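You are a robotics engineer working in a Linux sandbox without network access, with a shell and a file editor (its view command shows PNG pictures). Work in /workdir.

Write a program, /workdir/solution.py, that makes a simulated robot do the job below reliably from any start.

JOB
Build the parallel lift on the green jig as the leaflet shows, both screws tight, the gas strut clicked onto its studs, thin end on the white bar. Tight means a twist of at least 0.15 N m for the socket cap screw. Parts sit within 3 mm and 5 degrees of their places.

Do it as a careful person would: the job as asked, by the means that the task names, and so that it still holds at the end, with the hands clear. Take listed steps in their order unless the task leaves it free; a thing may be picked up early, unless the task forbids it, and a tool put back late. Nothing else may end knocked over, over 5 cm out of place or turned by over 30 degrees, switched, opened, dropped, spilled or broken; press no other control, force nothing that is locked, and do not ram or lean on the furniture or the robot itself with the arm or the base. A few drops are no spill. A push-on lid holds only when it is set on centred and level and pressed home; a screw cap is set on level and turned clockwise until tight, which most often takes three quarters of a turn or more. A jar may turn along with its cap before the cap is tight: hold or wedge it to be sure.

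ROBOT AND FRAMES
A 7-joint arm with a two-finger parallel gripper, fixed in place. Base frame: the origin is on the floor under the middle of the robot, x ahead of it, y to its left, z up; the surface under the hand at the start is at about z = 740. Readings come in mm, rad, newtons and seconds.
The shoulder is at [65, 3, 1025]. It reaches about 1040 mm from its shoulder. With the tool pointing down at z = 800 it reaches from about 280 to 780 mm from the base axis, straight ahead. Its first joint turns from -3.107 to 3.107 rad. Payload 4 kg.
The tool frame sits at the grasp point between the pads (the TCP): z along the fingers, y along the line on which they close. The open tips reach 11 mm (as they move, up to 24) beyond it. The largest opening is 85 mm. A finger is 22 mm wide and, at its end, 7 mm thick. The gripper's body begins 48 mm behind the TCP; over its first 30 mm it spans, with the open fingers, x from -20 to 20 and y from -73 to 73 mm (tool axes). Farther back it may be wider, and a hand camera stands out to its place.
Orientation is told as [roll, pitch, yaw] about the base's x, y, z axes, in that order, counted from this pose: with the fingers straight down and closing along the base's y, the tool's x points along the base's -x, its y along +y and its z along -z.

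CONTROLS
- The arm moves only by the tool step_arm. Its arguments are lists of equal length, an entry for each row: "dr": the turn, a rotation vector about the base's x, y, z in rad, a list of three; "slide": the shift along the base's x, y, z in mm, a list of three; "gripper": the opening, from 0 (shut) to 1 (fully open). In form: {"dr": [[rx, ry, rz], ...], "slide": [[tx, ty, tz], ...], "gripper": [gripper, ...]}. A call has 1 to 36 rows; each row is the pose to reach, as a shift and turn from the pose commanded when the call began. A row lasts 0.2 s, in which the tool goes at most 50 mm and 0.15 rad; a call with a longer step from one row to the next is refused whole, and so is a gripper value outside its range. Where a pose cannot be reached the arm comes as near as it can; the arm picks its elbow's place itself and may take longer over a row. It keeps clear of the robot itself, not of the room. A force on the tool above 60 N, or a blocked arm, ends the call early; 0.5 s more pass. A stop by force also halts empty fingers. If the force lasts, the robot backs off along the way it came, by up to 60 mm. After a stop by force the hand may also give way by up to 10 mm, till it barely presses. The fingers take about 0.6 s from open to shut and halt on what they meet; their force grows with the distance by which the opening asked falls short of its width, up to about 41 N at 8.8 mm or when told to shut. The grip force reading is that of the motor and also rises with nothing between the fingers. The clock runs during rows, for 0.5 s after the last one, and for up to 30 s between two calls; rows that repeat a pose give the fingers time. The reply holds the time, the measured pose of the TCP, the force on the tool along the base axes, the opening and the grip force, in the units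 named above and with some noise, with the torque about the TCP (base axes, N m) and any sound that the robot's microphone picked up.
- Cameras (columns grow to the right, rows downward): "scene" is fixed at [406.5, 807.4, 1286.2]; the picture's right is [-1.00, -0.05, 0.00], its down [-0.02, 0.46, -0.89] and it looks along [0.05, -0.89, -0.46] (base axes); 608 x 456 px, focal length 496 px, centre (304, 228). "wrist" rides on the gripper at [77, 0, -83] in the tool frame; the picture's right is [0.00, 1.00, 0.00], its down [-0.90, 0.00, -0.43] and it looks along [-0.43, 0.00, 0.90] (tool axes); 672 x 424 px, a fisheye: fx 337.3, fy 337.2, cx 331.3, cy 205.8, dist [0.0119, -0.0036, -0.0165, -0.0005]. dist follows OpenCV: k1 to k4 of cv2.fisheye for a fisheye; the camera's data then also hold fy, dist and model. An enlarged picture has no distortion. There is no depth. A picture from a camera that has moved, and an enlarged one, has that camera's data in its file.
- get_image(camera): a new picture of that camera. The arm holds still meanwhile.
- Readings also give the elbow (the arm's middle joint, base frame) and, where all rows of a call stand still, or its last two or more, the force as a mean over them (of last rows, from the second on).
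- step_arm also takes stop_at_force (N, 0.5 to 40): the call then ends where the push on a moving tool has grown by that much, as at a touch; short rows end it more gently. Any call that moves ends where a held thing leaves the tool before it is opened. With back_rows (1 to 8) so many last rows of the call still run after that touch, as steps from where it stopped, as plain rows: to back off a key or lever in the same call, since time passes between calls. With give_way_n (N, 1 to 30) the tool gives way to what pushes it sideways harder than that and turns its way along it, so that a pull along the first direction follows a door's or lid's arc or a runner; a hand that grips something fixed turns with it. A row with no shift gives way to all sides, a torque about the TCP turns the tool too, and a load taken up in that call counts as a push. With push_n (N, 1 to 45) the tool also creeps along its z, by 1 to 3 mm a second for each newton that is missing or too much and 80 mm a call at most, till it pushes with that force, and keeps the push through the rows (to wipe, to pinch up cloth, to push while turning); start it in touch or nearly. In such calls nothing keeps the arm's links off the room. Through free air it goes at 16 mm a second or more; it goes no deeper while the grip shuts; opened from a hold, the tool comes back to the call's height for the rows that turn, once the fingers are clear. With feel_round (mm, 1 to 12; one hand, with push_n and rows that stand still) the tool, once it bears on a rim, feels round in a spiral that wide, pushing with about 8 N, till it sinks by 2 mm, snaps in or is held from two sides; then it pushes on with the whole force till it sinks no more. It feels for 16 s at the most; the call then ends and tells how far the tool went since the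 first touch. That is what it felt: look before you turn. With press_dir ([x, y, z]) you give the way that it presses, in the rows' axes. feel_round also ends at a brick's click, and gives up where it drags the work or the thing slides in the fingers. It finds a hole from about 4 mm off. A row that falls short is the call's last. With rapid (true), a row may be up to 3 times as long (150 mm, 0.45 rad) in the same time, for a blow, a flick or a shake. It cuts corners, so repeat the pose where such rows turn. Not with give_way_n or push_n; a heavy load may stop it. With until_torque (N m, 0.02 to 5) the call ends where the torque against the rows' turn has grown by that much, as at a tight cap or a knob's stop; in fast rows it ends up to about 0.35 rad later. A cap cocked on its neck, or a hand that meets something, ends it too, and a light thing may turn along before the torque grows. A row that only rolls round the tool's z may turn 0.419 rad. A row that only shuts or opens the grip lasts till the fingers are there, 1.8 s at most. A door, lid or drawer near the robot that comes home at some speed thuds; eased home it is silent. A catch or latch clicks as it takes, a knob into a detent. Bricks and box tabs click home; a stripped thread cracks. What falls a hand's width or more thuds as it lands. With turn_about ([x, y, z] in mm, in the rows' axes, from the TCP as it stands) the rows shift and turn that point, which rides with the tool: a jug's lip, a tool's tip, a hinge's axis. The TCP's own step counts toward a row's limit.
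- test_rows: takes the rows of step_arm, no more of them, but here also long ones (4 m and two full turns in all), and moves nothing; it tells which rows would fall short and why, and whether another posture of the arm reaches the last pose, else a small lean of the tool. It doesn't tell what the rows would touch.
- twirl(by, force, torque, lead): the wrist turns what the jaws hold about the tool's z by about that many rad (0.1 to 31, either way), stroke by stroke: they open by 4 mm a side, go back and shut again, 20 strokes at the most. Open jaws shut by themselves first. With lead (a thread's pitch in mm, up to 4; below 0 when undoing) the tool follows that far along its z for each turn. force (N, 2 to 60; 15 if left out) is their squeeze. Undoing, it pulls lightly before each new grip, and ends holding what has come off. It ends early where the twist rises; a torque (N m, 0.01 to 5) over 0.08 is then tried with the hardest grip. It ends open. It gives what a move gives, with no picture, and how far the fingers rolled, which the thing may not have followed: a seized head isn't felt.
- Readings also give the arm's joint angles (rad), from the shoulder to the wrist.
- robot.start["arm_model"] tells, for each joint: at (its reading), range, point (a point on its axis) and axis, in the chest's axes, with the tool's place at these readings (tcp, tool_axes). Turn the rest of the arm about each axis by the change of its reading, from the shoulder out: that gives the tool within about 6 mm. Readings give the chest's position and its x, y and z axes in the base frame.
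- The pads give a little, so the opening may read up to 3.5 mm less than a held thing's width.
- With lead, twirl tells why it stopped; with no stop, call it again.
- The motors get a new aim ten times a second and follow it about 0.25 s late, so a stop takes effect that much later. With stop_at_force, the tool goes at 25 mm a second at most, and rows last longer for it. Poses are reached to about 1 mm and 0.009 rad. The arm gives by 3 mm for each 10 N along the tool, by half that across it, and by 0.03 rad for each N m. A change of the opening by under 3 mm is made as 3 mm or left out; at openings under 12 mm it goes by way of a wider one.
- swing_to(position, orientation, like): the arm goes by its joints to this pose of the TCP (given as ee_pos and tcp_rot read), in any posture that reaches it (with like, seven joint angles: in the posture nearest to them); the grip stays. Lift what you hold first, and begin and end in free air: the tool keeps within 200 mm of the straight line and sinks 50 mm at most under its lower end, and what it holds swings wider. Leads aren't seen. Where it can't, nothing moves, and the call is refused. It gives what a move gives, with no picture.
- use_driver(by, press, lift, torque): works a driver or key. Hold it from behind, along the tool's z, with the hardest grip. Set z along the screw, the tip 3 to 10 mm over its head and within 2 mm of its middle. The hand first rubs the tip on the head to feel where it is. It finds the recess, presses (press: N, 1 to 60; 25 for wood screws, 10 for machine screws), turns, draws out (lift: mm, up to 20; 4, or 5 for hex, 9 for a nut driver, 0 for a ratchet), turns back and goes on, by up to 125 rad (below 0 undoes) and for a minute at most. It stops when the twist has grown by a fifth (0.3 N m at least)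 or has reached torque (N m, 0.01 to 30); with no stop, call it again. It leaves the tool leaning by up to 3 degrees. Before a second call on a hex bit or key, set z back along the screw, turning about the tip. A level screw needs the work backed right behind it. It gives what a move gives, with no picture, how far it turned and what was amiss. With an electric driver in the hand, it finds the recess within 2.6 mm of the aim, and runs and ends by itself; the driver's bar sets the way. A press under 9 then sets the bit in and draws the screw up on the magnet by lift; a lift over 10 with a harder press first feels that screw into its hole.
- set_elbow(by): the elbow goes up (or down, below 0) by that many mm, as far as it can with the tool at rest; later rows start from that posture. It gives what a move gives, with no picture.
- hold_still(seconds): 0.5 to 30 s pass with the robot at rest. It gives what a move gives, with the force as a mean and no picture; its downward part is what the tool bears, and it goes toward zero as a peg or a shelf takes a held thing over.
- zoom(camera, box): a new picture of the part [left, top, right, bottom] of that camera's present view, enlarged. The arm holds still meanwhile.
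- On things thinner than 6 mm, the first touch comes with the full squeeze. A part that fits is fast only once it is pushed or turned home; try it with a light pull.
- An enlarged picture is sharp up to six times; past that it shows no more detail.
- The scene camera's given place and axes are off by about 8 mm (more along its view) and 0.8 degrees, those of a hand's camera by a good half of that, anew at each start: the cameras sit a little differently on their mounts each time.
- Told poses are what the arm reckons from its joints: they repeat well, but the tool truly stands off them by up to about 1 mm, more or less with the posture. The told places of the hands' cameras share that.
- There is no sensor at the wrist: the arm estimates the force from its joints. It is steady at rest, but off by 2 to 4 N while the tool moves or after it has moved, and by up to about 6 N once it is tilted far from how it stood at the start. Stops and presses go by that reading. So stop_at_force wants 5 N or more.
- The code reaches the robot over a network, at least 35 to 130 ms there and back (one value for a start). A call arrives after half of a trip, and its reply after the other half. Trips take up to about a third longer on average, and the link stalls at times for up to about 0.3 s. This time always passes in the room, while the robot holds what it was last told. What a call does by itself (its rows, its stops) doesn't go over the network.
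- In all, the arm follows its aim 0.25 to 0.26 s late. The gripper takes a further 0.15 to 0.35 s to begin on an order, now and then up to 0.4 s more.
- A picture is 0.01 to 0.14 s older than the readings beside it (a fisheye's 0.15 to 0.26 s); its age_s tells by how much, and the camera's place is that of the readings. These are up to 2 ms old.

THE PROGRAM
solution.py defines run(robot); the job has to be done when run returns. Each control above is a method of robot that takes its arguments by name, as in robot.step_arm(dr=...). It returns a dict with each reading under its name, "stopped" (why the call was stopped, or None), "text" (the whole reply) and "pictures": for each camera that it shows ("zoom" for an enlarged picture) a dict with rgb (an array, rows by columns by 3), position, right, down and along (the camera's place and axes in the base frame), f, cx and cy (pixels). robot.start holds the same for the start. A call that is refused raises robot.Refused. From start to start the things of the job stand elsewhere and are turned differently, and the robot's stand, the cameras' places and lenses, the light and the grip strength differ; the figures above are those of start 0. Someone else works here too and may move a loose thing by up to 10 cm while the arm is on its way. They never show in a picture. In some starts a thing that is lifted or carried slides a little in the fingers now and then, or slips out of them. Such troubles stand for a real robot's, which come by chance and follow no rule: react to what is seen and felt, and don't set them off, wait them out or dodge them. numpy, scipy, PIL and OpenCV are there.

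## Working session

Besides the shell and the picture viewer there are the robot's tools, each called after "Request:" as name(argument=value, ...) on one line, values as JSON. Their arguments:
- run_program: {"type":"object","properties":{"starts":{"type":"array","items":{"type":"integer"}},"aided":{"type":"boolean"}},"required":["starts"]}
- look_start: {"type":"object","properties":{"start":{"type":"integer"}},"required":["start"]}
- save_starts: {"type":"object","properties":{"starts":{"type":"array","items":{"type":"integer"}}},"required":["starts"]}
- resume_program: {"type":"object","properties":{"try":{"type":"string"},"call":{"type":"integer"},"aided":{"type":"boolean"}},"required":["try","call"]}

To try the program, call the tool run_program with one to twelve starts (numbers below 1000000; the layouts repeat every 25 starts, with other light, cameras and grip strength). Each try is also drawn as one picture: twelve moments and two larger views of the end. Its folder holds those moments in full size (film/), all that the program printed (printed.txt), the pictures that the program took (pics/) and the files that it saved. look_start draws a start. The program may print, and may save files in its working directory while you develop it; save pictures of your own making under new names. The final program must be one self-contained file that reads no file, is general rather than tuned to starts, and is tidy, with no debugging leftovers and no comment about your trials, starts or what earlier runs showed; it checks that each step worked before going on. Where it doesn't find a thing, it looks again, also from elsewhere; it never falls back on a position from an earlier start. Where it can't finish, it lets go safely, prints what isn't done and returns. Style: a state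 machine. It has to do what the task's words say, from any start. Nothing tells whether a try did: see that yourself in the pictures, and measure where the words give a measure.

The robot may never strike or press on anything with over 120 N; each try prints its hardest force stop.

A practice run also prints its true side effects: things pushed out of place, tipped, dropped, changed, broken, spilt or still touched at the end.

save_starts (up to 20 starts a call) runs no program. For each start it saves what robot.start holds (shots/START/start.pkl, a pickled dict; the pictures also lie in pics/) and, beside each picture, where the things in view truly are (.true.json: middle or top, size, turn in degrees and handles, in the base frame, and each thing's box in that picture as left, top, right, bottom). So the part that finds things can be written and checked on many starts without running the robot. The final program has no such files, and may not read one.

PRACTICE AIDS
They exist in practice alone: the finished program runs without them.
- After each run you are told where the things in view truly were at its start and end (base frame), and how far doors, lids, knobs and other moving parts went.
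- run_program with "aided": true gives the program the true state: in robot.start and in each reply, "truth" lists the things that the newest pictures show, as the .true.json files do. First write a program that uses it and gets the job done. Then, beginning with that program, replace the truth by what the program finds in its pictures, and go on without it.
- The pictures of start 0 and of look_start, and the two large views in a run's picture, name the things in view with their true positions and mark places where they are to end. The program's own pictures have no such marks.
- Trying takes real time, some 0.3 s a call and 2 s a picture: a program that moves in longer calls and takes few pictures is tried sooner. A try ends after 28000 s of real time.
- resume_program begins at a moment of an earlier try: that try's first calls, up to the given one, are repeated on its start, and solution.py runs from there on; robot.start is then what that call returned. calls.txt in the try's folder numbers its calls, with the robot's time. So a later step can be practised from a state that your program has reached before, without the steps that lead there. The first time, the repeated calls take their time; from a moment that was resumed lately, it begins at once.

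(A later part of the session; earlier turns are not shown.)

View /tmp/a.png

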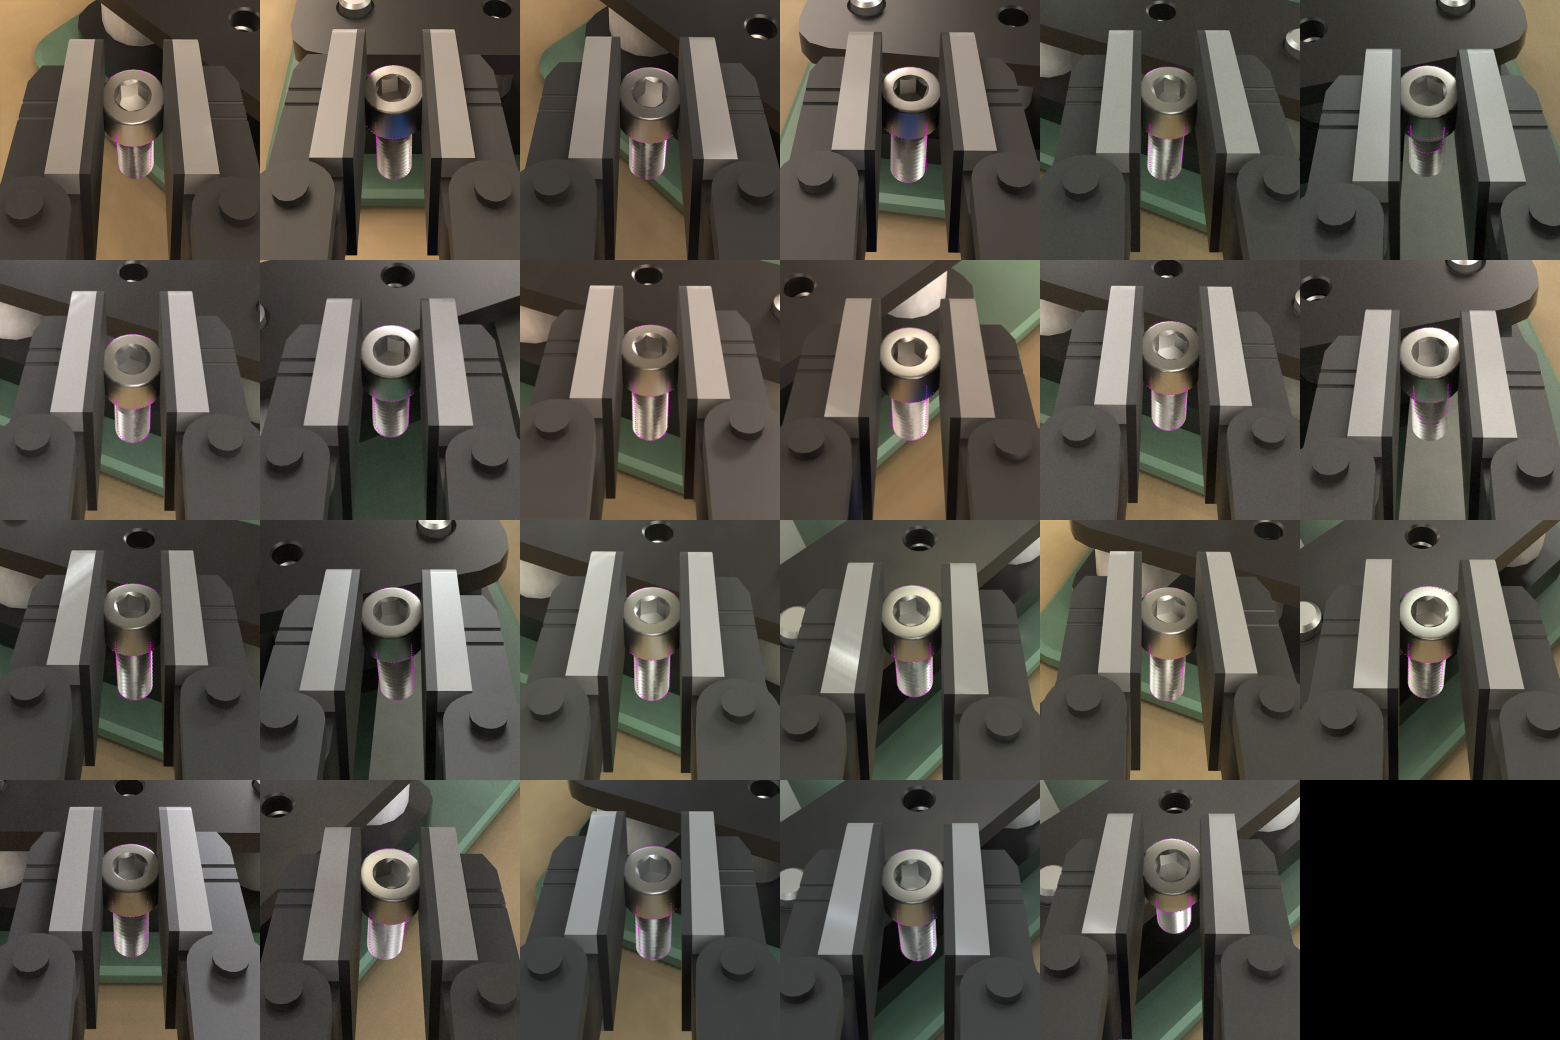

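```bash
cd /workdir; wc -l src/*; ls runs | tail -15
```

```text
   123 src/a_geometry.py
   237 src/b_shapes.py
   241 src/c_hand.py
   522 src/d_vision.py
   466 src/e_planner.py
    40 src/f_eye.py
   706 src/g_job.py
  2335 total
053_start46
053_start47
053_start69
053_start89
054_start100
054_start101
054_start102
054_start103
054_start104
054_start105
055_start103
055_start105
055_start106
055_start107
055_start108
```

```bash
cd /workdir; cat src/g_job.py
```

```text
# ---------------------------------------------------------------------------------------
# The job
# ---------------------------------------------------------------------------------------

# What is on the table: the shape, how many, and for each of its rests the usual heights.
STOCK = ((WHITE_BAR, 1, [[0]]), (LEAFLET, 1, [[0]]), (KEY, 1, [[0]]), (PLATE, 2, [[16]]),
         (DOWEL_BOARD, 1, [[0]]), (PLATE_REST, 1, [[0]]), (KEY_BOARD, 1, [[0]]),
         (PLAIN_BAR, 1, [[0]]), (STRUT, 1, [[0]]), (BUSH, 4, [[0], [0]]), (DOWEL, 4, [[4], []]),
         (SCREW, 2, [[0]]))
MOST_TROUBLES, MOST_PICKS = 9, 24
FIRM_PUSH, MILD_PUSH, RIM_PUSH = 46, 24, 10
SEATED, BUSH_FIT, NUDGE_DEPTH = 1.8, 17.8, 3.5
SEEK_PATTERN = np.array([np.zeros(3)] * 2 + [level(k * np.pi / 3) for k in (0, 3, 1, 4, 2, 5)])
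SCREW_TORQUE, LEAST_TORQUE, SCREW_LEAD, IN_THREAD = 0.25, 0.18, 1.25, 10.0


class Slot:
    """A part's place in the assembly.

    The part meets its counterpart at entry above that place, must sink by catch before it may
    be let go, and is let go where it bears with the push or at one of the release heights, each
    of which has a cost.
    The host is the thing by which the place is sighted, with a ring on it if there is one.
    """

    def __init__(self, name, shape, at, entry, catch, push, releases, host=None, ring=None):
        self.name, self.shape, self.thing = name, shape, Thing(shape, at)
        self.entry, self.catch, self.push = entry, catch, push
        self.releases, self.host, self.ring = releases, host, ring
        self.filled = self.done = False
        self.proud = 0.0
        self.let_go_at = None
        self.tries = self.picks = 0

    @property
    def pose(self):
        return self.thing.pose

    def push_at(self, depth):
        """On the rim the push is gentler, as the part would slide or tilt in the fingers."""
        return np.interp(depth, [0, self.catch], [min(RIM_PUSH, self.push), self.push])


def slots_on(jig):
    """The places of all parts, in the leaflet's order."""
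    def at(xy, z, yaw=0.0):
        return jig.pose @ flat_pose(*xy, z, yaw)

    across = bearing(LINKS[1] - LINKS[0])
    stud = HOLE_OFFSET + BAR_STUD * level(across)[:2]
    dowels = [Slot("dowel %d" % (k + 1), DOWEL, at(hole, JIG_TOP), 12, 3.5, 20, {0: 0, 4: 0.5},
                   jig, JIG.rings[k]) for k, hole in enumerate(DOWEL_HOLES)]
    bars = [Slot(shape.name, shape, at(side * HOLE_OFFSET, LINK_TOP, across), 38, 30, 9, {0: 0})
            for shape, side in ((PLAIN_BAR, -1), (WHITE_BAR, 1))]
    bushes = [Slot("bush %d" % (k + 1), BUSH, at(hole, POST_TOP - 25), 37.6, 10, 16,
                   {2.5: 0, 10: 0.5, 17: 1}, dowels[k].thing)
              for k, hole in enumerate(DOWEL_HOLES)]
    plates = [Slot("plate %d" % (k + 1), PLATE, at(link, POST_TOP), 12.6, 6, 12, {0: 0, 3: 0.5},
                   jig, JIG.rings[4 + k]) for k, link in enumerate(LINKS)]
    screws = [Slot("screw %d" % (k + 1), SCREW, at(link, POST_TOP - 12), 20, 4.5, 14,
                   {5.5: 0, 7: 1.5, 12: 12, 14: 13}, plates[k].thing, PLATE.rings[2])
              for k, link in enumerate(LINKS)]
    strut = Slot("strut", STRUT, at((BALL_POST + stud) / 2, 51.5, bearing(stud - BALL_POST)),
                 8, 4, 14, {0: 0})
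    return dowels + bars + bushes + plates + screws + [strut]


def features_of(thing):
    """Groups of points to look at, one close view for each."""
    if thing.shape.radius < 75:
        return [thing.corners]
    along = thing.shape.corners[:, 0]
    inner = BAR_STUD - 10 if thing.shape is WHITE_BAR else along.max() - 30
    return [thing.corners[side * along > inner] for side in (1, -1)]


class Job:
    """The state machine: each state does one step, checks it and returns the next state."""

    def __init__(self, robot):
        self.robot = robot
        self.hand = Hand(robot)
        self.eye = Eye(robot, self.hand)
        self.planner = Planner(self.hand)
        self.jig = self.slot = self.part = self.move = self.load = None
        self.slots, self.shots, self.views, self.mirages = [], [], [], []
        self.surveys = self.troubles = 0
        self.last_held_at = self.hand.place

    def run(self):
        state = self.wake
        while state:
            try:
                state = state()
            except (Trouble, self.robot.Refused) as trouble:
                print("%s: %s" % (state.__name__, trouble))
                self.troubles += 1
                state = self.recover if self.troubles < MOST_TROUBLES + 3 else self.give_up

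    # ----- helpers -----

    @property
    def built(self):
        return [self.jig] + [slot.thing for slot in self.slots if slot.filled]

    def loose(self, shape):
        return [t for t in self.planner.things if t.shape is shape and t not in self.built]

    def nearest_slot(self, point, *shapes):
        return min((slot for slot in self.slots if slot.shape in shapes),
                   key=lambda slot: slot.thing.distance(point))

    def on_jig(self, thing):
        off = apply(inverse(self.jig.pose), thing.centre) - JIG.centre
        return np.all(np.abs(off[:2]) < JIG.half[:2])

    def way_to(self, end):
        opening = max(self.hand.opening, 0 if self.load else self.hand.asked_opening)
        return self.planner.stations(end, opening, self.load)

    def travel(self, end):
        stations = self.way_to(end)
        if not stations:
            raise Trouble("there is no free way")
        self.hand.go(*stations, stride=30.0 if self.load else 45.0)
        self.check_load()

    def check_load(self):
        if self.load and not self.holds():
            raise Trouble("the %s has left the fingers" % self.load.shape.name)

    def holds(self):
        grasp = self.move.grasp
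        least = 5.0 if grasp.use == "pluck" else grasp.width - 4.0
        return least < self.hand.opening < grasp.width + 2.5

    def look(self, points, axes, distance, margin, sight=-EZ):
        """Goes to where the camera sees the points well, and takes a view."""
        vantages = self.planner.vantages(points, axes, distance, self.hand.opening, self.load,
                                         self.eye.lens, sight)
        for tool in itertools.islice(vantages, 12):
            if self.way_to(tool):
                self.travel(tool)
                return self.eye.view(points, margin)
        raise Trouble("there is no place to look from")

    def side_views(self, points):
        """Slanting views of the points from the left and from the right."""
        azimuth, views = self.hand.azimuth(points.mean(axis=0)), []
        for side in (1, -1):
            slant = rot(level(azimuth) * 0.55 * side)
            axes = slant @ tool_axes(azimuth, 0.3)
            with contextlib.suppress(Trouble):
                views.append(self.look(points, axes, 200, 25, -slant @ EZ))
        return views

    def doubts(self, thing):
        """Counts the vain tries at a thing in this spot; a dowel seldom stands off its board."""
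        odd = thing.shape is DOWEL and thing.upright and all(
            board.distance(thing.pose[:3, 3]) > 0 for board in self.loose(DOWEL_BOARD))
        spot = max(8, thing.shape.radius / 4)
        return odd + sum(np.hypot(*(mirage.centre - thing.centre)[:2]) < spot
                         for mirage in self.mirages if mirage.shape is thing.shape)

    def take_stock(self, stock):
        """Finds the loose things in the latest survey, first where they usually rest."""
        views = [self.eye.develop(shot) for shot in self.shots]
        planner = self.planner
        planner.things, planner.table = self.built, table_outline(views, self.jig)
        for shape, count, heights in stock:
            count -= sum(slot.filled and slot.shape is shape for slot in self.slots)
            if count:
                floors = [planner.floor + np.array(usual) for usual in heights]
                found = find(shape, views, *WORK_AREA, floors, planner.things, count, planner.table)
                planner.things += sorted(found, key=self.doubts)[:count]
        for shape in dict.fromkeys(slot.shape for slot in self.slots):
            self.seek_missing(shape, views)

    def seek_missing(self, shape, views):
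        """Seeks the parts of a shape that were not found, or not surely, in any posture."""
        def unlikeliness(thing):
            return (0.3 * (self.doubts(thing) - thing.share) - thing.merit + 0.06 * thing.askew
                    + min(0.3, np.linalg.norm(thing.centre - self.last_held_at) / 1000))

        planner = self.planner
        empty = [slot for slot in self.slots if slot.shape is shape and not slot.filled]
        unsure = [thing for thing in self.loose(shape)
                  if thing.sharpness < 0.36 or self.doubts(thing) or self.on_jig(thing)]
        missing = len(empty) - len(self.loose(shape)) + len(unsure)
        if missing:
            planner.things = [thing for thing in planner.things if thing not in unsure]
            places = [raised(slot.pose, slot.entry * k) for slot in empty for k in (0, 0.5, 0.9)]
            fallen = find_fallen(shape, views, planner.floor, planner.things, planner.table, places)
            found = sorted(unsure + fallen, key=unlikeliness)
            planner.things += distinct(found, self.loose(shape))[:missing]

    def push_down(self, point, radius, opening, above, firm, tight=0.0):
        """Presses with the finger tips on a spot that should come to lie at a point.

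        Only in the tight last millimetres of a press fit does it push as hard as it takes.
        Returns by how much the spot stays higher.
        """
        def limit(height):
            left = height - tool[2, 3]
            return firm if left < 0.8 else np.inf if left < tight else min(firm, MILD_PUSH)

        hand = self.hand
        tool = self.planner.poke(point, radius, opening)
        hand.asked_opening = opening
        self.travel(raised(tool, above + 3))
        hand.settle(raised(tool, above + 3), 0.7)
        proud = np.inf
        for _ in range(6):
            hand.press(tool[:2, 3], tool[2, 3] - 5, limit, steady=True)
            before, proud = proud, min(proud, hand.pressed_to - tool[2, 3])
            if not 0.8 < proud < min(tight, before - 0.3):
                break
        if opening:
            hand.grip(opening + 7)
        hand.lift(12)
        return proud

    def reach_down(self, tool):
        if not self.hand.feel(tool):
            raise Trouble("the open fingers met something")
        self.hand.settle(tool, 0.7)

    def let_go(self):
        self.hand.grip(self.move.target.opening)
        self.load = None

    def rise(self):
        """Lifts the hand and its load straight up, clear of the parts."""
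        lowest = self.planner.lowest(self.hand.pose, self.hand.opening, self.load)
        if lowest < self.planner.floor + 75:
            self.hand.lift(min(90, self.planner.floor + 78 - lowest))

    def vacate(self, slot):
        slot.filled = False
        self.planner.things.remove(slot.thing)

    def judge(self, proud, fast=True):
        """Ends the work on a slot by the height at which its part has been felt.

        A part that is not home is worked on once more, and after that taken up and set in anew.
        """
        slot = self.slot
        slot.tries += 1
        if abs(proud) < SEATED and fast:
            slot.done, self.troubles = True, 0
            return self.choose
        slot.proud, missing = proud, proud <= -SEATED
        if missing or slot.tries % 2 == 0:
            self.vacate(slot)
            if not missing:
                self.planner.things.append(Thing(slot.shape, raised(slot.pose, proud)))
                return self.choose
        raise Trouble("the %s is not home (%.1f mm off its height)" % (slot.name, proud))

    # ----- states: getting to know the table -----

    def wake(self):
        """Brings the arm into the posture with its elbow upright, high over the table."""
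        for radius, height, azimuth in itertools.product(
                (500, 430), (1220, 1160), (0, self.hand.azimuth(self.hand.place))):
            try:
                self.hand.swing(self.eye.overlook(radius, azimuth, height, 0.44))
                return self.survey
            except self.robot.Refused:
                continue
        self.hand.go(self.eye.overlook(500, 0, 1220, 0.44))
        return self.survey

    def survey(self):
        """Takes pictures of the whole table, each time from other places."""
        self.hand.asked_opening = FULL_OPENING
        azimuths = np.linspace(-0.95, 0.95, 5) + (0, 0.16, -0.16)[self.surveys % 3]
        self.surveys += 1
        self.shots = []
        for tool in ([self.eye.overlook(405, a, 1100, 0.36) for a in azimuths]
                     + [self.eye.overlook(640, a, 1180, 0.64) for a in azimuths[::-1]]):
            if self.way_to(tool):
                self.travel(tool)
                self.shots.append(self.eye.shoot(SURVEY_BOX))
        if len(self.shots) < 4:
            raise Trouble("the arm cannot look over the table")
        if self.slots:
            return self.find_parts
        self.eye.table_colour = table_colour([shot[0] for shot in self.shots])
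        return self.find_jig

    def find_jig(self):
        views = [self.eye.develop(shot) for shot in self.shots]
        rough = candidates(JIG, np.eye(4), TABLE_HEIGHT, views, *WORK_AREA, 1, [])
        if not rough:
            raise Trouble("the jig is not to be seen")
        self.jig = rough[0]
        self.take_stock(STOCK[:3])
        centre = self.jig.centre
        view = self.look(centre[None], tool_axes(self.hand.azimuth(centre), 0.44), 400, 250)
        best = max((fit(jig, [view], 25, freedoms(jig, (EX, EY, EZ)))
                    for jig in (self.jig, reversed_thing(self.jig))), key=lambda t: t.sharpness)
        if best.score < 0.4:
            raise Trouble("the jig is not where it seemed to be")
        self.jig.pose = raised(best.pose, TABLE_HEIGHT - best.pose[2, 3])
        self.views = [view]
        return self.measure_jig

    def measure_jig(self):
        """Sights the jig's holes from several sides and touches its plate."""
        for link, heading, pitch, roll in ((0, 0, 0, 0), (0, 0, 0.7, 0), (0, 1.5, 0, -0.2),
                                           (1, 0, 0, 0), (1, -1.5, 0, 0.2), (1, 1.9, 0, 0)):
            point = apply(self.jig.pose, [*LINKS[link], LINK_TOP])
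            axes = tool_axes(self.hand.azimuth(point) + heading, pitch, roll)
            square = point + box_corners((-30, 30), (-30, 30), [0])
            with contextlib.suppress(Trouble):
                self.views.append(self.look(square, axes, 215, 55))
        sightings = [s for view in self.views for s in sight_jig(self.jig, view)]
        if len(sightings) < 12:
            raise Trouble("too few of the jig's holes are to be seen")
        self.jig.pose = calibrate(self.jig, sightings, 3.0)[1]
        self.jig.pose[2, 3] += self.push_down(apply(self.jig.pose, EZ * JIG_TOP), 11, 0, 6, 7)
< truncated lines 325-388 >
...roubles or part.askew or self.on_jig(part) or not planned:
            self.views += [view for points in features_of(part) for view in self.side_views(points)]
            found = relocate_anyhow(found, self.views, others, self.planner.floor)
        if not found.confirmed:
            raise Trouble("the %s is not where it was seen" % part.shape.name)
        part.pose = match_stud(found, self.views).pose
        for other in others:
            if other not in self.built and other.distance(part.shell).min() < 30:
                found = fit(other, self.views, 3, None, self.planner.others(other))
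                if found.confirmed and found.share > 0.2:
                    other.pose = found.pose
        self.move = self.plan(part)
        if not self.move and not planned:
            raise Trouble("the %s cannot be reached" % part.shape.name)
        self.mirages.pop()
        self.slot.picks += 1
        if self.slot.picks > MOST_PICKS:
            return self.give_up
        if not self.move:
            return self.choose
        return self.nudge if self.move.grasp.use == "nudge" else self.take

    def nudge(self):
        """Draws a part that cannot be gripped out of its corner."""
        hand, move = self.hand, self.move
        tool, shift = move.source.at @ move.grasp.tool, (move.target.at - move.source.at)[:3, 3]
        hand.asked_opening = 0
        self.travel(raised(tool, 25))
        self.reach_down(raised(tool, 5))
        hand.press(tool[:2, 3], tool[2, 3] - 4, 4, step=1.5)
        stroke = np.vstack([np.zeros((2, 3)), segment(np.zeros(3), shift, 2.5)])
        hand.rows(stroke - NUDGE_DEPTH * EZ)
        self.last_held_at = apply(move.target.at, move.thing.shape.centre)
        self.rise()
        return self.survey

    def take(self):
        hand, move, part = self.hand, self.move, self.move.thing
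        likeness = inverse(part.pose) @ move.source.at
        tool = move.source.at @ move.grasp.tool
        hand.asked_opening = move.source.opening
        tips = apply(tool, EZ * tip_reach(move.source.opening))
        near = part.corners[np.linalg.norm(part.corners - tips, axis=1) < 60]
        self.travel(raised(tool, near[:, 2].max() + 22 - tips[2]))
        glance = self.eye.view(near, 12)
        others = self.planner.others(part)
        on_table = not part.askew and abs(part.rest_height - self.planner.floor) < 0.5
        ways = freedoms(part, (EX, EY) if on_table else (EX, EY, EZ))
        found = fit(part, self.views + [glance], 3, ways, others)
        if fit(found, [glance], 0.5, None, others).sharpness < 0.13:
            raise Trouble("the %s has been moved" % part.shape.name)
        part.pose = found.pose
        tool = part.pose @ likeness @ move.grasp.tool
        self.planner.vain_grasps.append(tool)
        hand.go(raised(tool, near[:, 2].max() + 8 - tips[2]))
        self.reach_down(tool)
        before = hand.pose
        hand.grip(0)
        if not self.holds():
            hand.grip(move.source.opening)
            raise Trouble("the fingers did not get the %s" % part.shape.name)
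        self.planner.vain_grasps.pop()
        lay = inverse(before) @ part.pose @ likeness
        self.load = Thing(part.shape, as_gripped(move.grasp, lay))
        self.planner.things.remove(part)
        if move.grasp.use == "drag":
            return self.drag
        hand.lift(16)
        hand.go(*self.planner.inland(self.load), stride=20)
        return self.aim if move.final else self.lay_down

    def drag(self):
        self.hand.go(self.move.target.at @ self.move.grasp.tool, stride=10)
        return self.leave_on_table

    def put_away(self):
        """Finds a free spot for the part in the hand, so that it can be taken anew."""
        move = self.move
        held = Thing(self.load.shape, move.source.at)
        self.move = self.planner.staging(held, None, self.planner.things, {},
                                         [(move.grasp, move.source)]) or move
        if self.move.final:
            raise Trouble("there is no free spot for the %s" % held.shape.name)
        return self.lay_down

    def lay_down(self):
        tool = self.move.target.at @ inverse(self.load.pose)
        self.travel(raised(tool, 12))
        if not self.hand.feel(raised(tool, 3)) and self.hand.place[2] > tool[2, 3] + 9:
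            self.planner.things.append(Thing(OBSTACLE, flat_pose(*tool[:2, 3], self.planner.floor)))
            raise Trouble("something lies where the %s was to go" % self.load.shape.name)
        self.hand.press(tool[:2, 3], tool[2, 3] - 0.6, 6, step=1.5)
        return self.leave_on_table

    def leave_on_table(self):
        laid = Thing(self.load.shape, self.move.target.at)
        laid.pose = raised(laid.pose, self.planner.floor - laid.rest_height)
        self.planner.things.append(laid)
        self.let_go()
        if self.move.grasp.use in ("drag", "tip"):
            self.hand.go(shifted(self.hand.pose, -30 * self.hand.pose[:3, 2]), stride=8)
            self.last_held_at = laid.centre
            self.rise()
            return self.survey
        self.hand.lift(25)
        return self.choose

    def aim(self):
        """Sights the place with the part in the hand, and how the part sits in the fingers."""
        slot, target = self.slot, self.move.target
        tool = target.at @ inverse(self.load.pose)
        if slot.host:
            rings = [slot.ring] if slot.ring else slot.host.shape.rings
            points = apply(slot.host.pose, rings[0].points)
            view = self.look(points, tool[:3, :3], 190, 30)
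            others = self.planner.things + [Thing(self.load.shape, self.hand.pose @ self.load.pose)]
            host = fit(slot.host, [view], 4, freedoms(slot.host, turns=()),
                       [other for other in others if other is not slot.host])
            mark = (mark_at(slot.ring, host.pose, [view], 1.8, []) if slot.ring
                    else host.centre if host.crisp else None)
            if mark is not None:
                offset, ray = (mark - target.at[:3, 3]) * [1, 1, 0], unit(view.eye - mark)
                if ray[2] < 0.82:
                    offset -= ray * (ray @ offset) * [1, 1, 0]
                target.at = shifted(target.at, offset)
                if tool[2, 2] < -0.94:
                    slot.thing.pose = shifted(slot.pose, (target.at - slot.pose)[:3, 3] * [1, 1, 0])
        else:
            self.travel(raised(tool, slot.entry + 15))
        held = Thing(self.load.shape, self.hand.pose @ self.load.pose)
        near = held.corners[np.linalg.norm(held.corners - self.hand.place, axis=1) < 90]
        slide = slide_in_hand(held, self.eye.view(near, 14))
        self.load.pose = inverse(self.hand.pose) @ raised(held.pose, -slide)
        return self.insert

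    def insert(self):
        """Lowers the part into its place; where it bears on a rim, it is tried a little aside.

        A screw has two rims to pass: that of the plate's hole and that of the thread below it.
        """
        def sinks_to(height, start, asides):
            for aside in asides:
                hand.lift(start[2, 3] - hand.place[2])
                hand.settle(shifted(start, aside))
                hand.press(start[:2, 3] + aside[:2], release[2, 3], lambda z: slot.push_at(rim - z))
                self.check_load()
                if hand.pressed_to < max(height, release[2, 3] + 1):
                    return True
            return False

        hand, slot = self.hand, self.slot
        release = self.move.target.at @ inverse(self.load.pose)
        seat = release[2, 3] - (self.move.target.at[2, 3] - slot.pose[2, 3])
        rim = seat + slot.entry
        above = raised(release, rim + 4 - release[2, 3])
        self.travel(above)
        hand.sounds.clear()
        if not sinks_to(rim - slot.catch, above, 2.2 * SEEK_PATTERN):
            raise Trouble("the %s does not go in" % slot.name)
        if slot.shape is SCREW and hand.pressed_to > max(seat + IN_THREAD, release[2, 3] + 1):
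            sinks_to(seat + IN_THREAD, raised(hand.pose, 2.5), 1.3 * SEEK_PATTERN[::-1])
        slot.proud = hand.pressed_to - seat
        return self.leave_in_place

    def leave_in_place(self):
        self.slot.filled, self.slot.let_go_at = True, self.hand.pose
        self.planner.things.append(self.slot.thing)
        self.let_go()
        self.hand.lift(20)
        return self.choose

    # ----- states: making it fast -----

    def press_home(self):
        slot = self.slot
        top, radius, opening, above, firm, tight = {DOWEL: (50, 3.9, 0, 14, FIRM_PUSH, 10),
                                                    BUSH: (25, 9, 13, 20, FIRM_PUSH, BUSH_FIT),
                                                    PLATE: (8, 11, 0, 4, 12, 0)}[slot.shape]
        proud = self.push_down(apply(slot.pose, EZ * top), radius, opening,
                               max(slot.proud + 4, above), firm, tight)
        if slot.shape is BUSH and proud > BUSH_FIT:
            bar = self.nearest_slot(slot.thing.centre, PLAIN_BAR, WHITE_BAR)
            bar.done, bar.tries = False, 0
        return self.judge(proud)

    def check_stud(self):
        """Sees that the white bar's stud is at the right end; if not, the bar is set in anew."""
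        slot = self.slot
        spot = stud_spot(slot.pose)
        view = self.look(spot, tool_axes(self.hand.azimuth(spot[0])), 200, 25)
        votes = stud_votes(slot.pose, [view])
        if not votes:
            raise Trouble("the place of the white bar's stud is hidden")
        if votes > 0:
            return self.centre_bar
        self.vacate(slot)
        self.planner.things.append(reversed_thing(slot.thing))
        return self.choose

    def bar_offset(self, ring):
        """How far a hole of the bar lies off its dowel."""
        slot = self.slot
        points = apply(slot.pose, ring.points)
        bush = self.nearest_slot(points[0], BUSH)
        if bush.done:
            return np.zeros(3)
        pin = (Thing(BUSH, raised(bush.pose, bush.proud)) if bush.filled
               else self.nearest_slot(points[0], DOWEL).thing)
        view = self.look(points, tool_axes(self.hand.azimuth(points[0])), 200, 16)
        pin = fit(pin, [view], 3, None, [self.jig, slot.thing])
        bar = fit(slot.thing, [view], 4.5, freedoms(slot.thing, turns=()), [pin])
        if bar.crisp and pin.crisp:
            return (apply(bar.pose, ring.centre) - pin.centre) * [1, 1, 0]
        if bush.filled and not pin.crisp:
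            self.vacate(bush)
            raise Trouble("the %s is not on its dowel" % bush.name)
        if self.troubles < 3:
            raise Trouble("the %s is not seen on its dowels" % slot.name)
        return np.zeros(3)

    def centre_bar(self):
        """Centres the bar's holes on the dowels, as the bushes need it."""
        hand, slot = self.hand, self.slot
        offsets = [self.bar_offset(ring) for ring in BAR_RINGS]
        slot.tries += 1
        if np.linalg.norm(offsets, axis=1).max() < (1.4 if slot.tries < 5 else 2.0):
            slot.done, self.troubles = True, 0
            return self.choose
        if slot.tries > 6:
            raise Trouble("the %s cannot be centred" % slot.name)
        tool, opening = slot.let_go_at, 40
        hand.asked_opening = opening
        self.travel(raised(tool, 24))
        self.reach_down(tool)
        along = slot.pose[:3, 0]
        shift = along * (along @ (hand.place - tool[:3, 3])) - np.mean(offsets, axis=0)
        turn = np.cross(offsets[0] - offsets[1], along) / (2 * BAR_HOLE)
        tool = pose(tool[:3, 3] + shift, rot(turn) @ tool[:3, :3])
        hand.grip(0)
        hand.go(raised(tool, 4))
        hand.settle(raised(tool, 2.5), 0.3)
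        hand.press(tool[:2, 3], tool[2, 3] - 1, 5, step=1.5)
        slot.let_go_at = hand.pose
        hand.grip(opening)
        hand.lift(25)
        return self.centre_bar

    def tighten(self):
        """Turns the screw by its head till it is tight, and feels that it has gone all the way."""
        hand, slot = self.hand, self.slot
        head = apply(slot.pose, EZ * (21.5 + np.clip(slot.proud, 0, 8)))
        tool = self.planner.poke(head, 0, 26)
        hand.asked_opening = 40
        self.travel(raised(tool, 14))
        hand.settle(raised(tool, 14))
        try:
            self.reach_down(tool)
        except Trouble:
            self.vacate(slot)
            raise
        twists = []
        for _ in range(8):
            reply = self.robot.twirl(by=25, force=15, torque=SCREW_TORQUE, lead=SCREW_LEAD)
            stop = hand.note(reply)["stopped"]
            if stop:
                told = re.search(r"at about ([0-9.]+) N m", stop)
                twists.append(float(told[1]) if told else SCREW_TORQUE * ("torque asked" in stop))
                if not told or len(twists) == 3:
                    break
        gone = hand.opening < 6
        hand.grip(26)
        hand.lift(15)
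        hand.go(raised(tool, 14))
        if gone:
            self.vacate(slot)
            raise Trouble("the %s does not stand in its hole" % slot.name)
        proud = self.push_down(apply(slot.pose, EZ * 28), 5, 0, 12, 8)
        if max(twists, default=0) < LEAST_TORQUE and abs(proud) < 2:
            slot.proud = 0.0
            raise Trouble("the %s is not tight" % slot.name)
        return self.judge(proud)

    def click_on(self):
        slot = self.slot
        prouds = [self.push_down(apply(slot.pose, [side * STRUT_SOCKET, 0, 15.3]), 7, 0,
                                 max(slot.proud + 4, 6), FIRM_PUSH, 5) for side in (-1, 1)]
        clicked = any("snap" in sound or "click" in sound for sound in self.hand.sounds)
        return self.judge(max(prouds, key=abs), clicked)

    # ----- states: ending, and getting out of trouble -----

    def recover(self):
        """Gets clear; a part still held is tried again or put away, else all is seen anew."""
        self.last_held_at = self.hand.place
        if self.load and not self.holds():
            self.load = None
        self.rise()
        self.hand.raise_elbow()
        if self.load:
            return self.aim if self.move.final and self.troubles in (1, 4) else self.put_away
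        return self.survey if self.troubles < MOST_TROUBLES else self.give_up

    def withdraw(self):
        self.travel(self.eye.overlook(450, self.hand.azimuth(self.jig.centre), 1150, 0.44))
        print("The lift is built.")

    def give_up(self):
        with contextlib.suppress(self.robot.Refused):
            if self.load:
                lowest = self.planner.lowest(self.hand.pose, self.hand.opening, self.load)
                self.hand.feel(raised(self.hand.pose, self.planner.floor - lowest))
                self.let_go()
            self.rise()
        print("Not done: " + (", ".join(slot.name for slot in self.slots if not slot.done)
                              if self.slots else "all of it, for the jig was not found"))


def run(robot):
    Job(robot).run()
```

```bash
cd /workdir; sed -n 322,392p src/g_job.py
```

```text
            raise Trouble("too few of the jig's holes are to be seen")
        self.jig.pose = calibrate(self.jig, sightings, 3.0)[1]
        self.jig.pose[2, 3] += self.push_down(apply(self.jig.pose, EZ * JIG_TOP), 11, 0, 6, 7)
        self.eye.correction, self.jig.pose, misfit = calibrate(self.jig, sightings, 0.3)
        if misfit > 0.5 or abs(self.jig.pose[2, 3] - TABLE_HEIGHT) > 6:
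            raise Trouble("the sightings of the jig do not agree")
        self.planner.floor = self.jig.pose[2, 3]
        self.slots = slots_on(self.jig)
        return self.find_parts

    def find_parts(self):
        """Takes stock; a round part that has dropped into its place is left there."""
        self.take_stock(STOCK)
        if self.surveys == 1 and any(len(self.loose(shape)) < count for shape, count, _ in STOCK):
            raise Trouble("not all things have been seen")
        for slot in self.slots:
            for part in self.loose(slot.shape) if slot.shape.round_about_z else ():
                off = (part.pose - slot.pose)[:3, 3]
                if (not slot.filled and part.upright and np.hypot(*off[:2]) < 4
                        and off[2] < slot.entry + 10 and not self.doubts(part) > 1):
                    self.mirages.append(part)
                    self.planner.things[self.planner.things.index(part)] = slot.thing
                    slot.filled, slot.proud = True, slot.entry - slot.catch
        return self.choose

    # ----- states: bringing a part to its place -----

    def choose(self):
        """Takes up the first step of the leaflet that is not done."""
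        self.slot = slot = next((slot for slot in self.slots if not slot.done), None)
        if not slot:
            return self.withdraw
        self.hand.raise_elbow()
        if slot.filled:
            return {DOWEL: self.press_home, BUSH: self.press_home, PLATE: self.press_home,
                    PLAIN_BAR: self.centre_bar, WHITE_BAR: self.check_stud,
                    SCREW: self.tighten, STRUT: self.click_on}[slot.shape]
        self.move, parts = self.plan(), self.loose(slot.shape)
        if not self.move and not parts:
            raise Trouble("no %s is to be seen" % slot.shape.name)
        self.part = self.move.thing if self.move else min(parts, key=self.doubts)
        return self.inspect

    def plan(self, only=None):
        """The next move; parts that the coming one would hem in are moved away first."""
        planner, slot = self.planner, self.slot
        later = {s.shape: s for s in self.slots if not s.filled and s.shape is not slot.shape}
        for shape, its_slot in later.items():
            for part in [part for part in self.loose(shape) if only in (None, part)]:
                move = planner.rescue(part, slot.thing, its_slot, self.slots)
                if move:
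                    return move
        parts = [part for part in self.loose(slot.shape) if only in (None, part)]
        in_the_way = [part for part in parts if self.on_jig(part)]
        return planner.next_move(in_the_way, slot) or planner.next_move(parts, slot)

    def inspect(self):
        """Looks closely at the chosen part and its neighbours, and plans anew."""
        part, others, planned = self.part, self.planner.others(self.part), self.move
        axes = tool_axes(self.hand.azimuth(part.centre), 0.3)
        if planned:
            axes = (planned.source.at @ planned.grasp.tool)[:3, :3]
            self.hand.asked_opening = planned.source.opening
        self.mirages.append(Thing(part.shape, part.pose))
        self.views = [self.look(points, axes, 200, 25) for points in features_of(part)]
        found = relocate(part, self.views, others)
        if self.troubles or part.askew or self.on_jig(part) or not planned:
            self.views += [view for points in features_of(part) for view in self.side_views(points)]
            found = relocate_anyhow(found, self.views, others, self.planner.floor)
        if not found.confirmed:
            raise Trouble("the %s is not where it was seen" % part.shape.name)
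```

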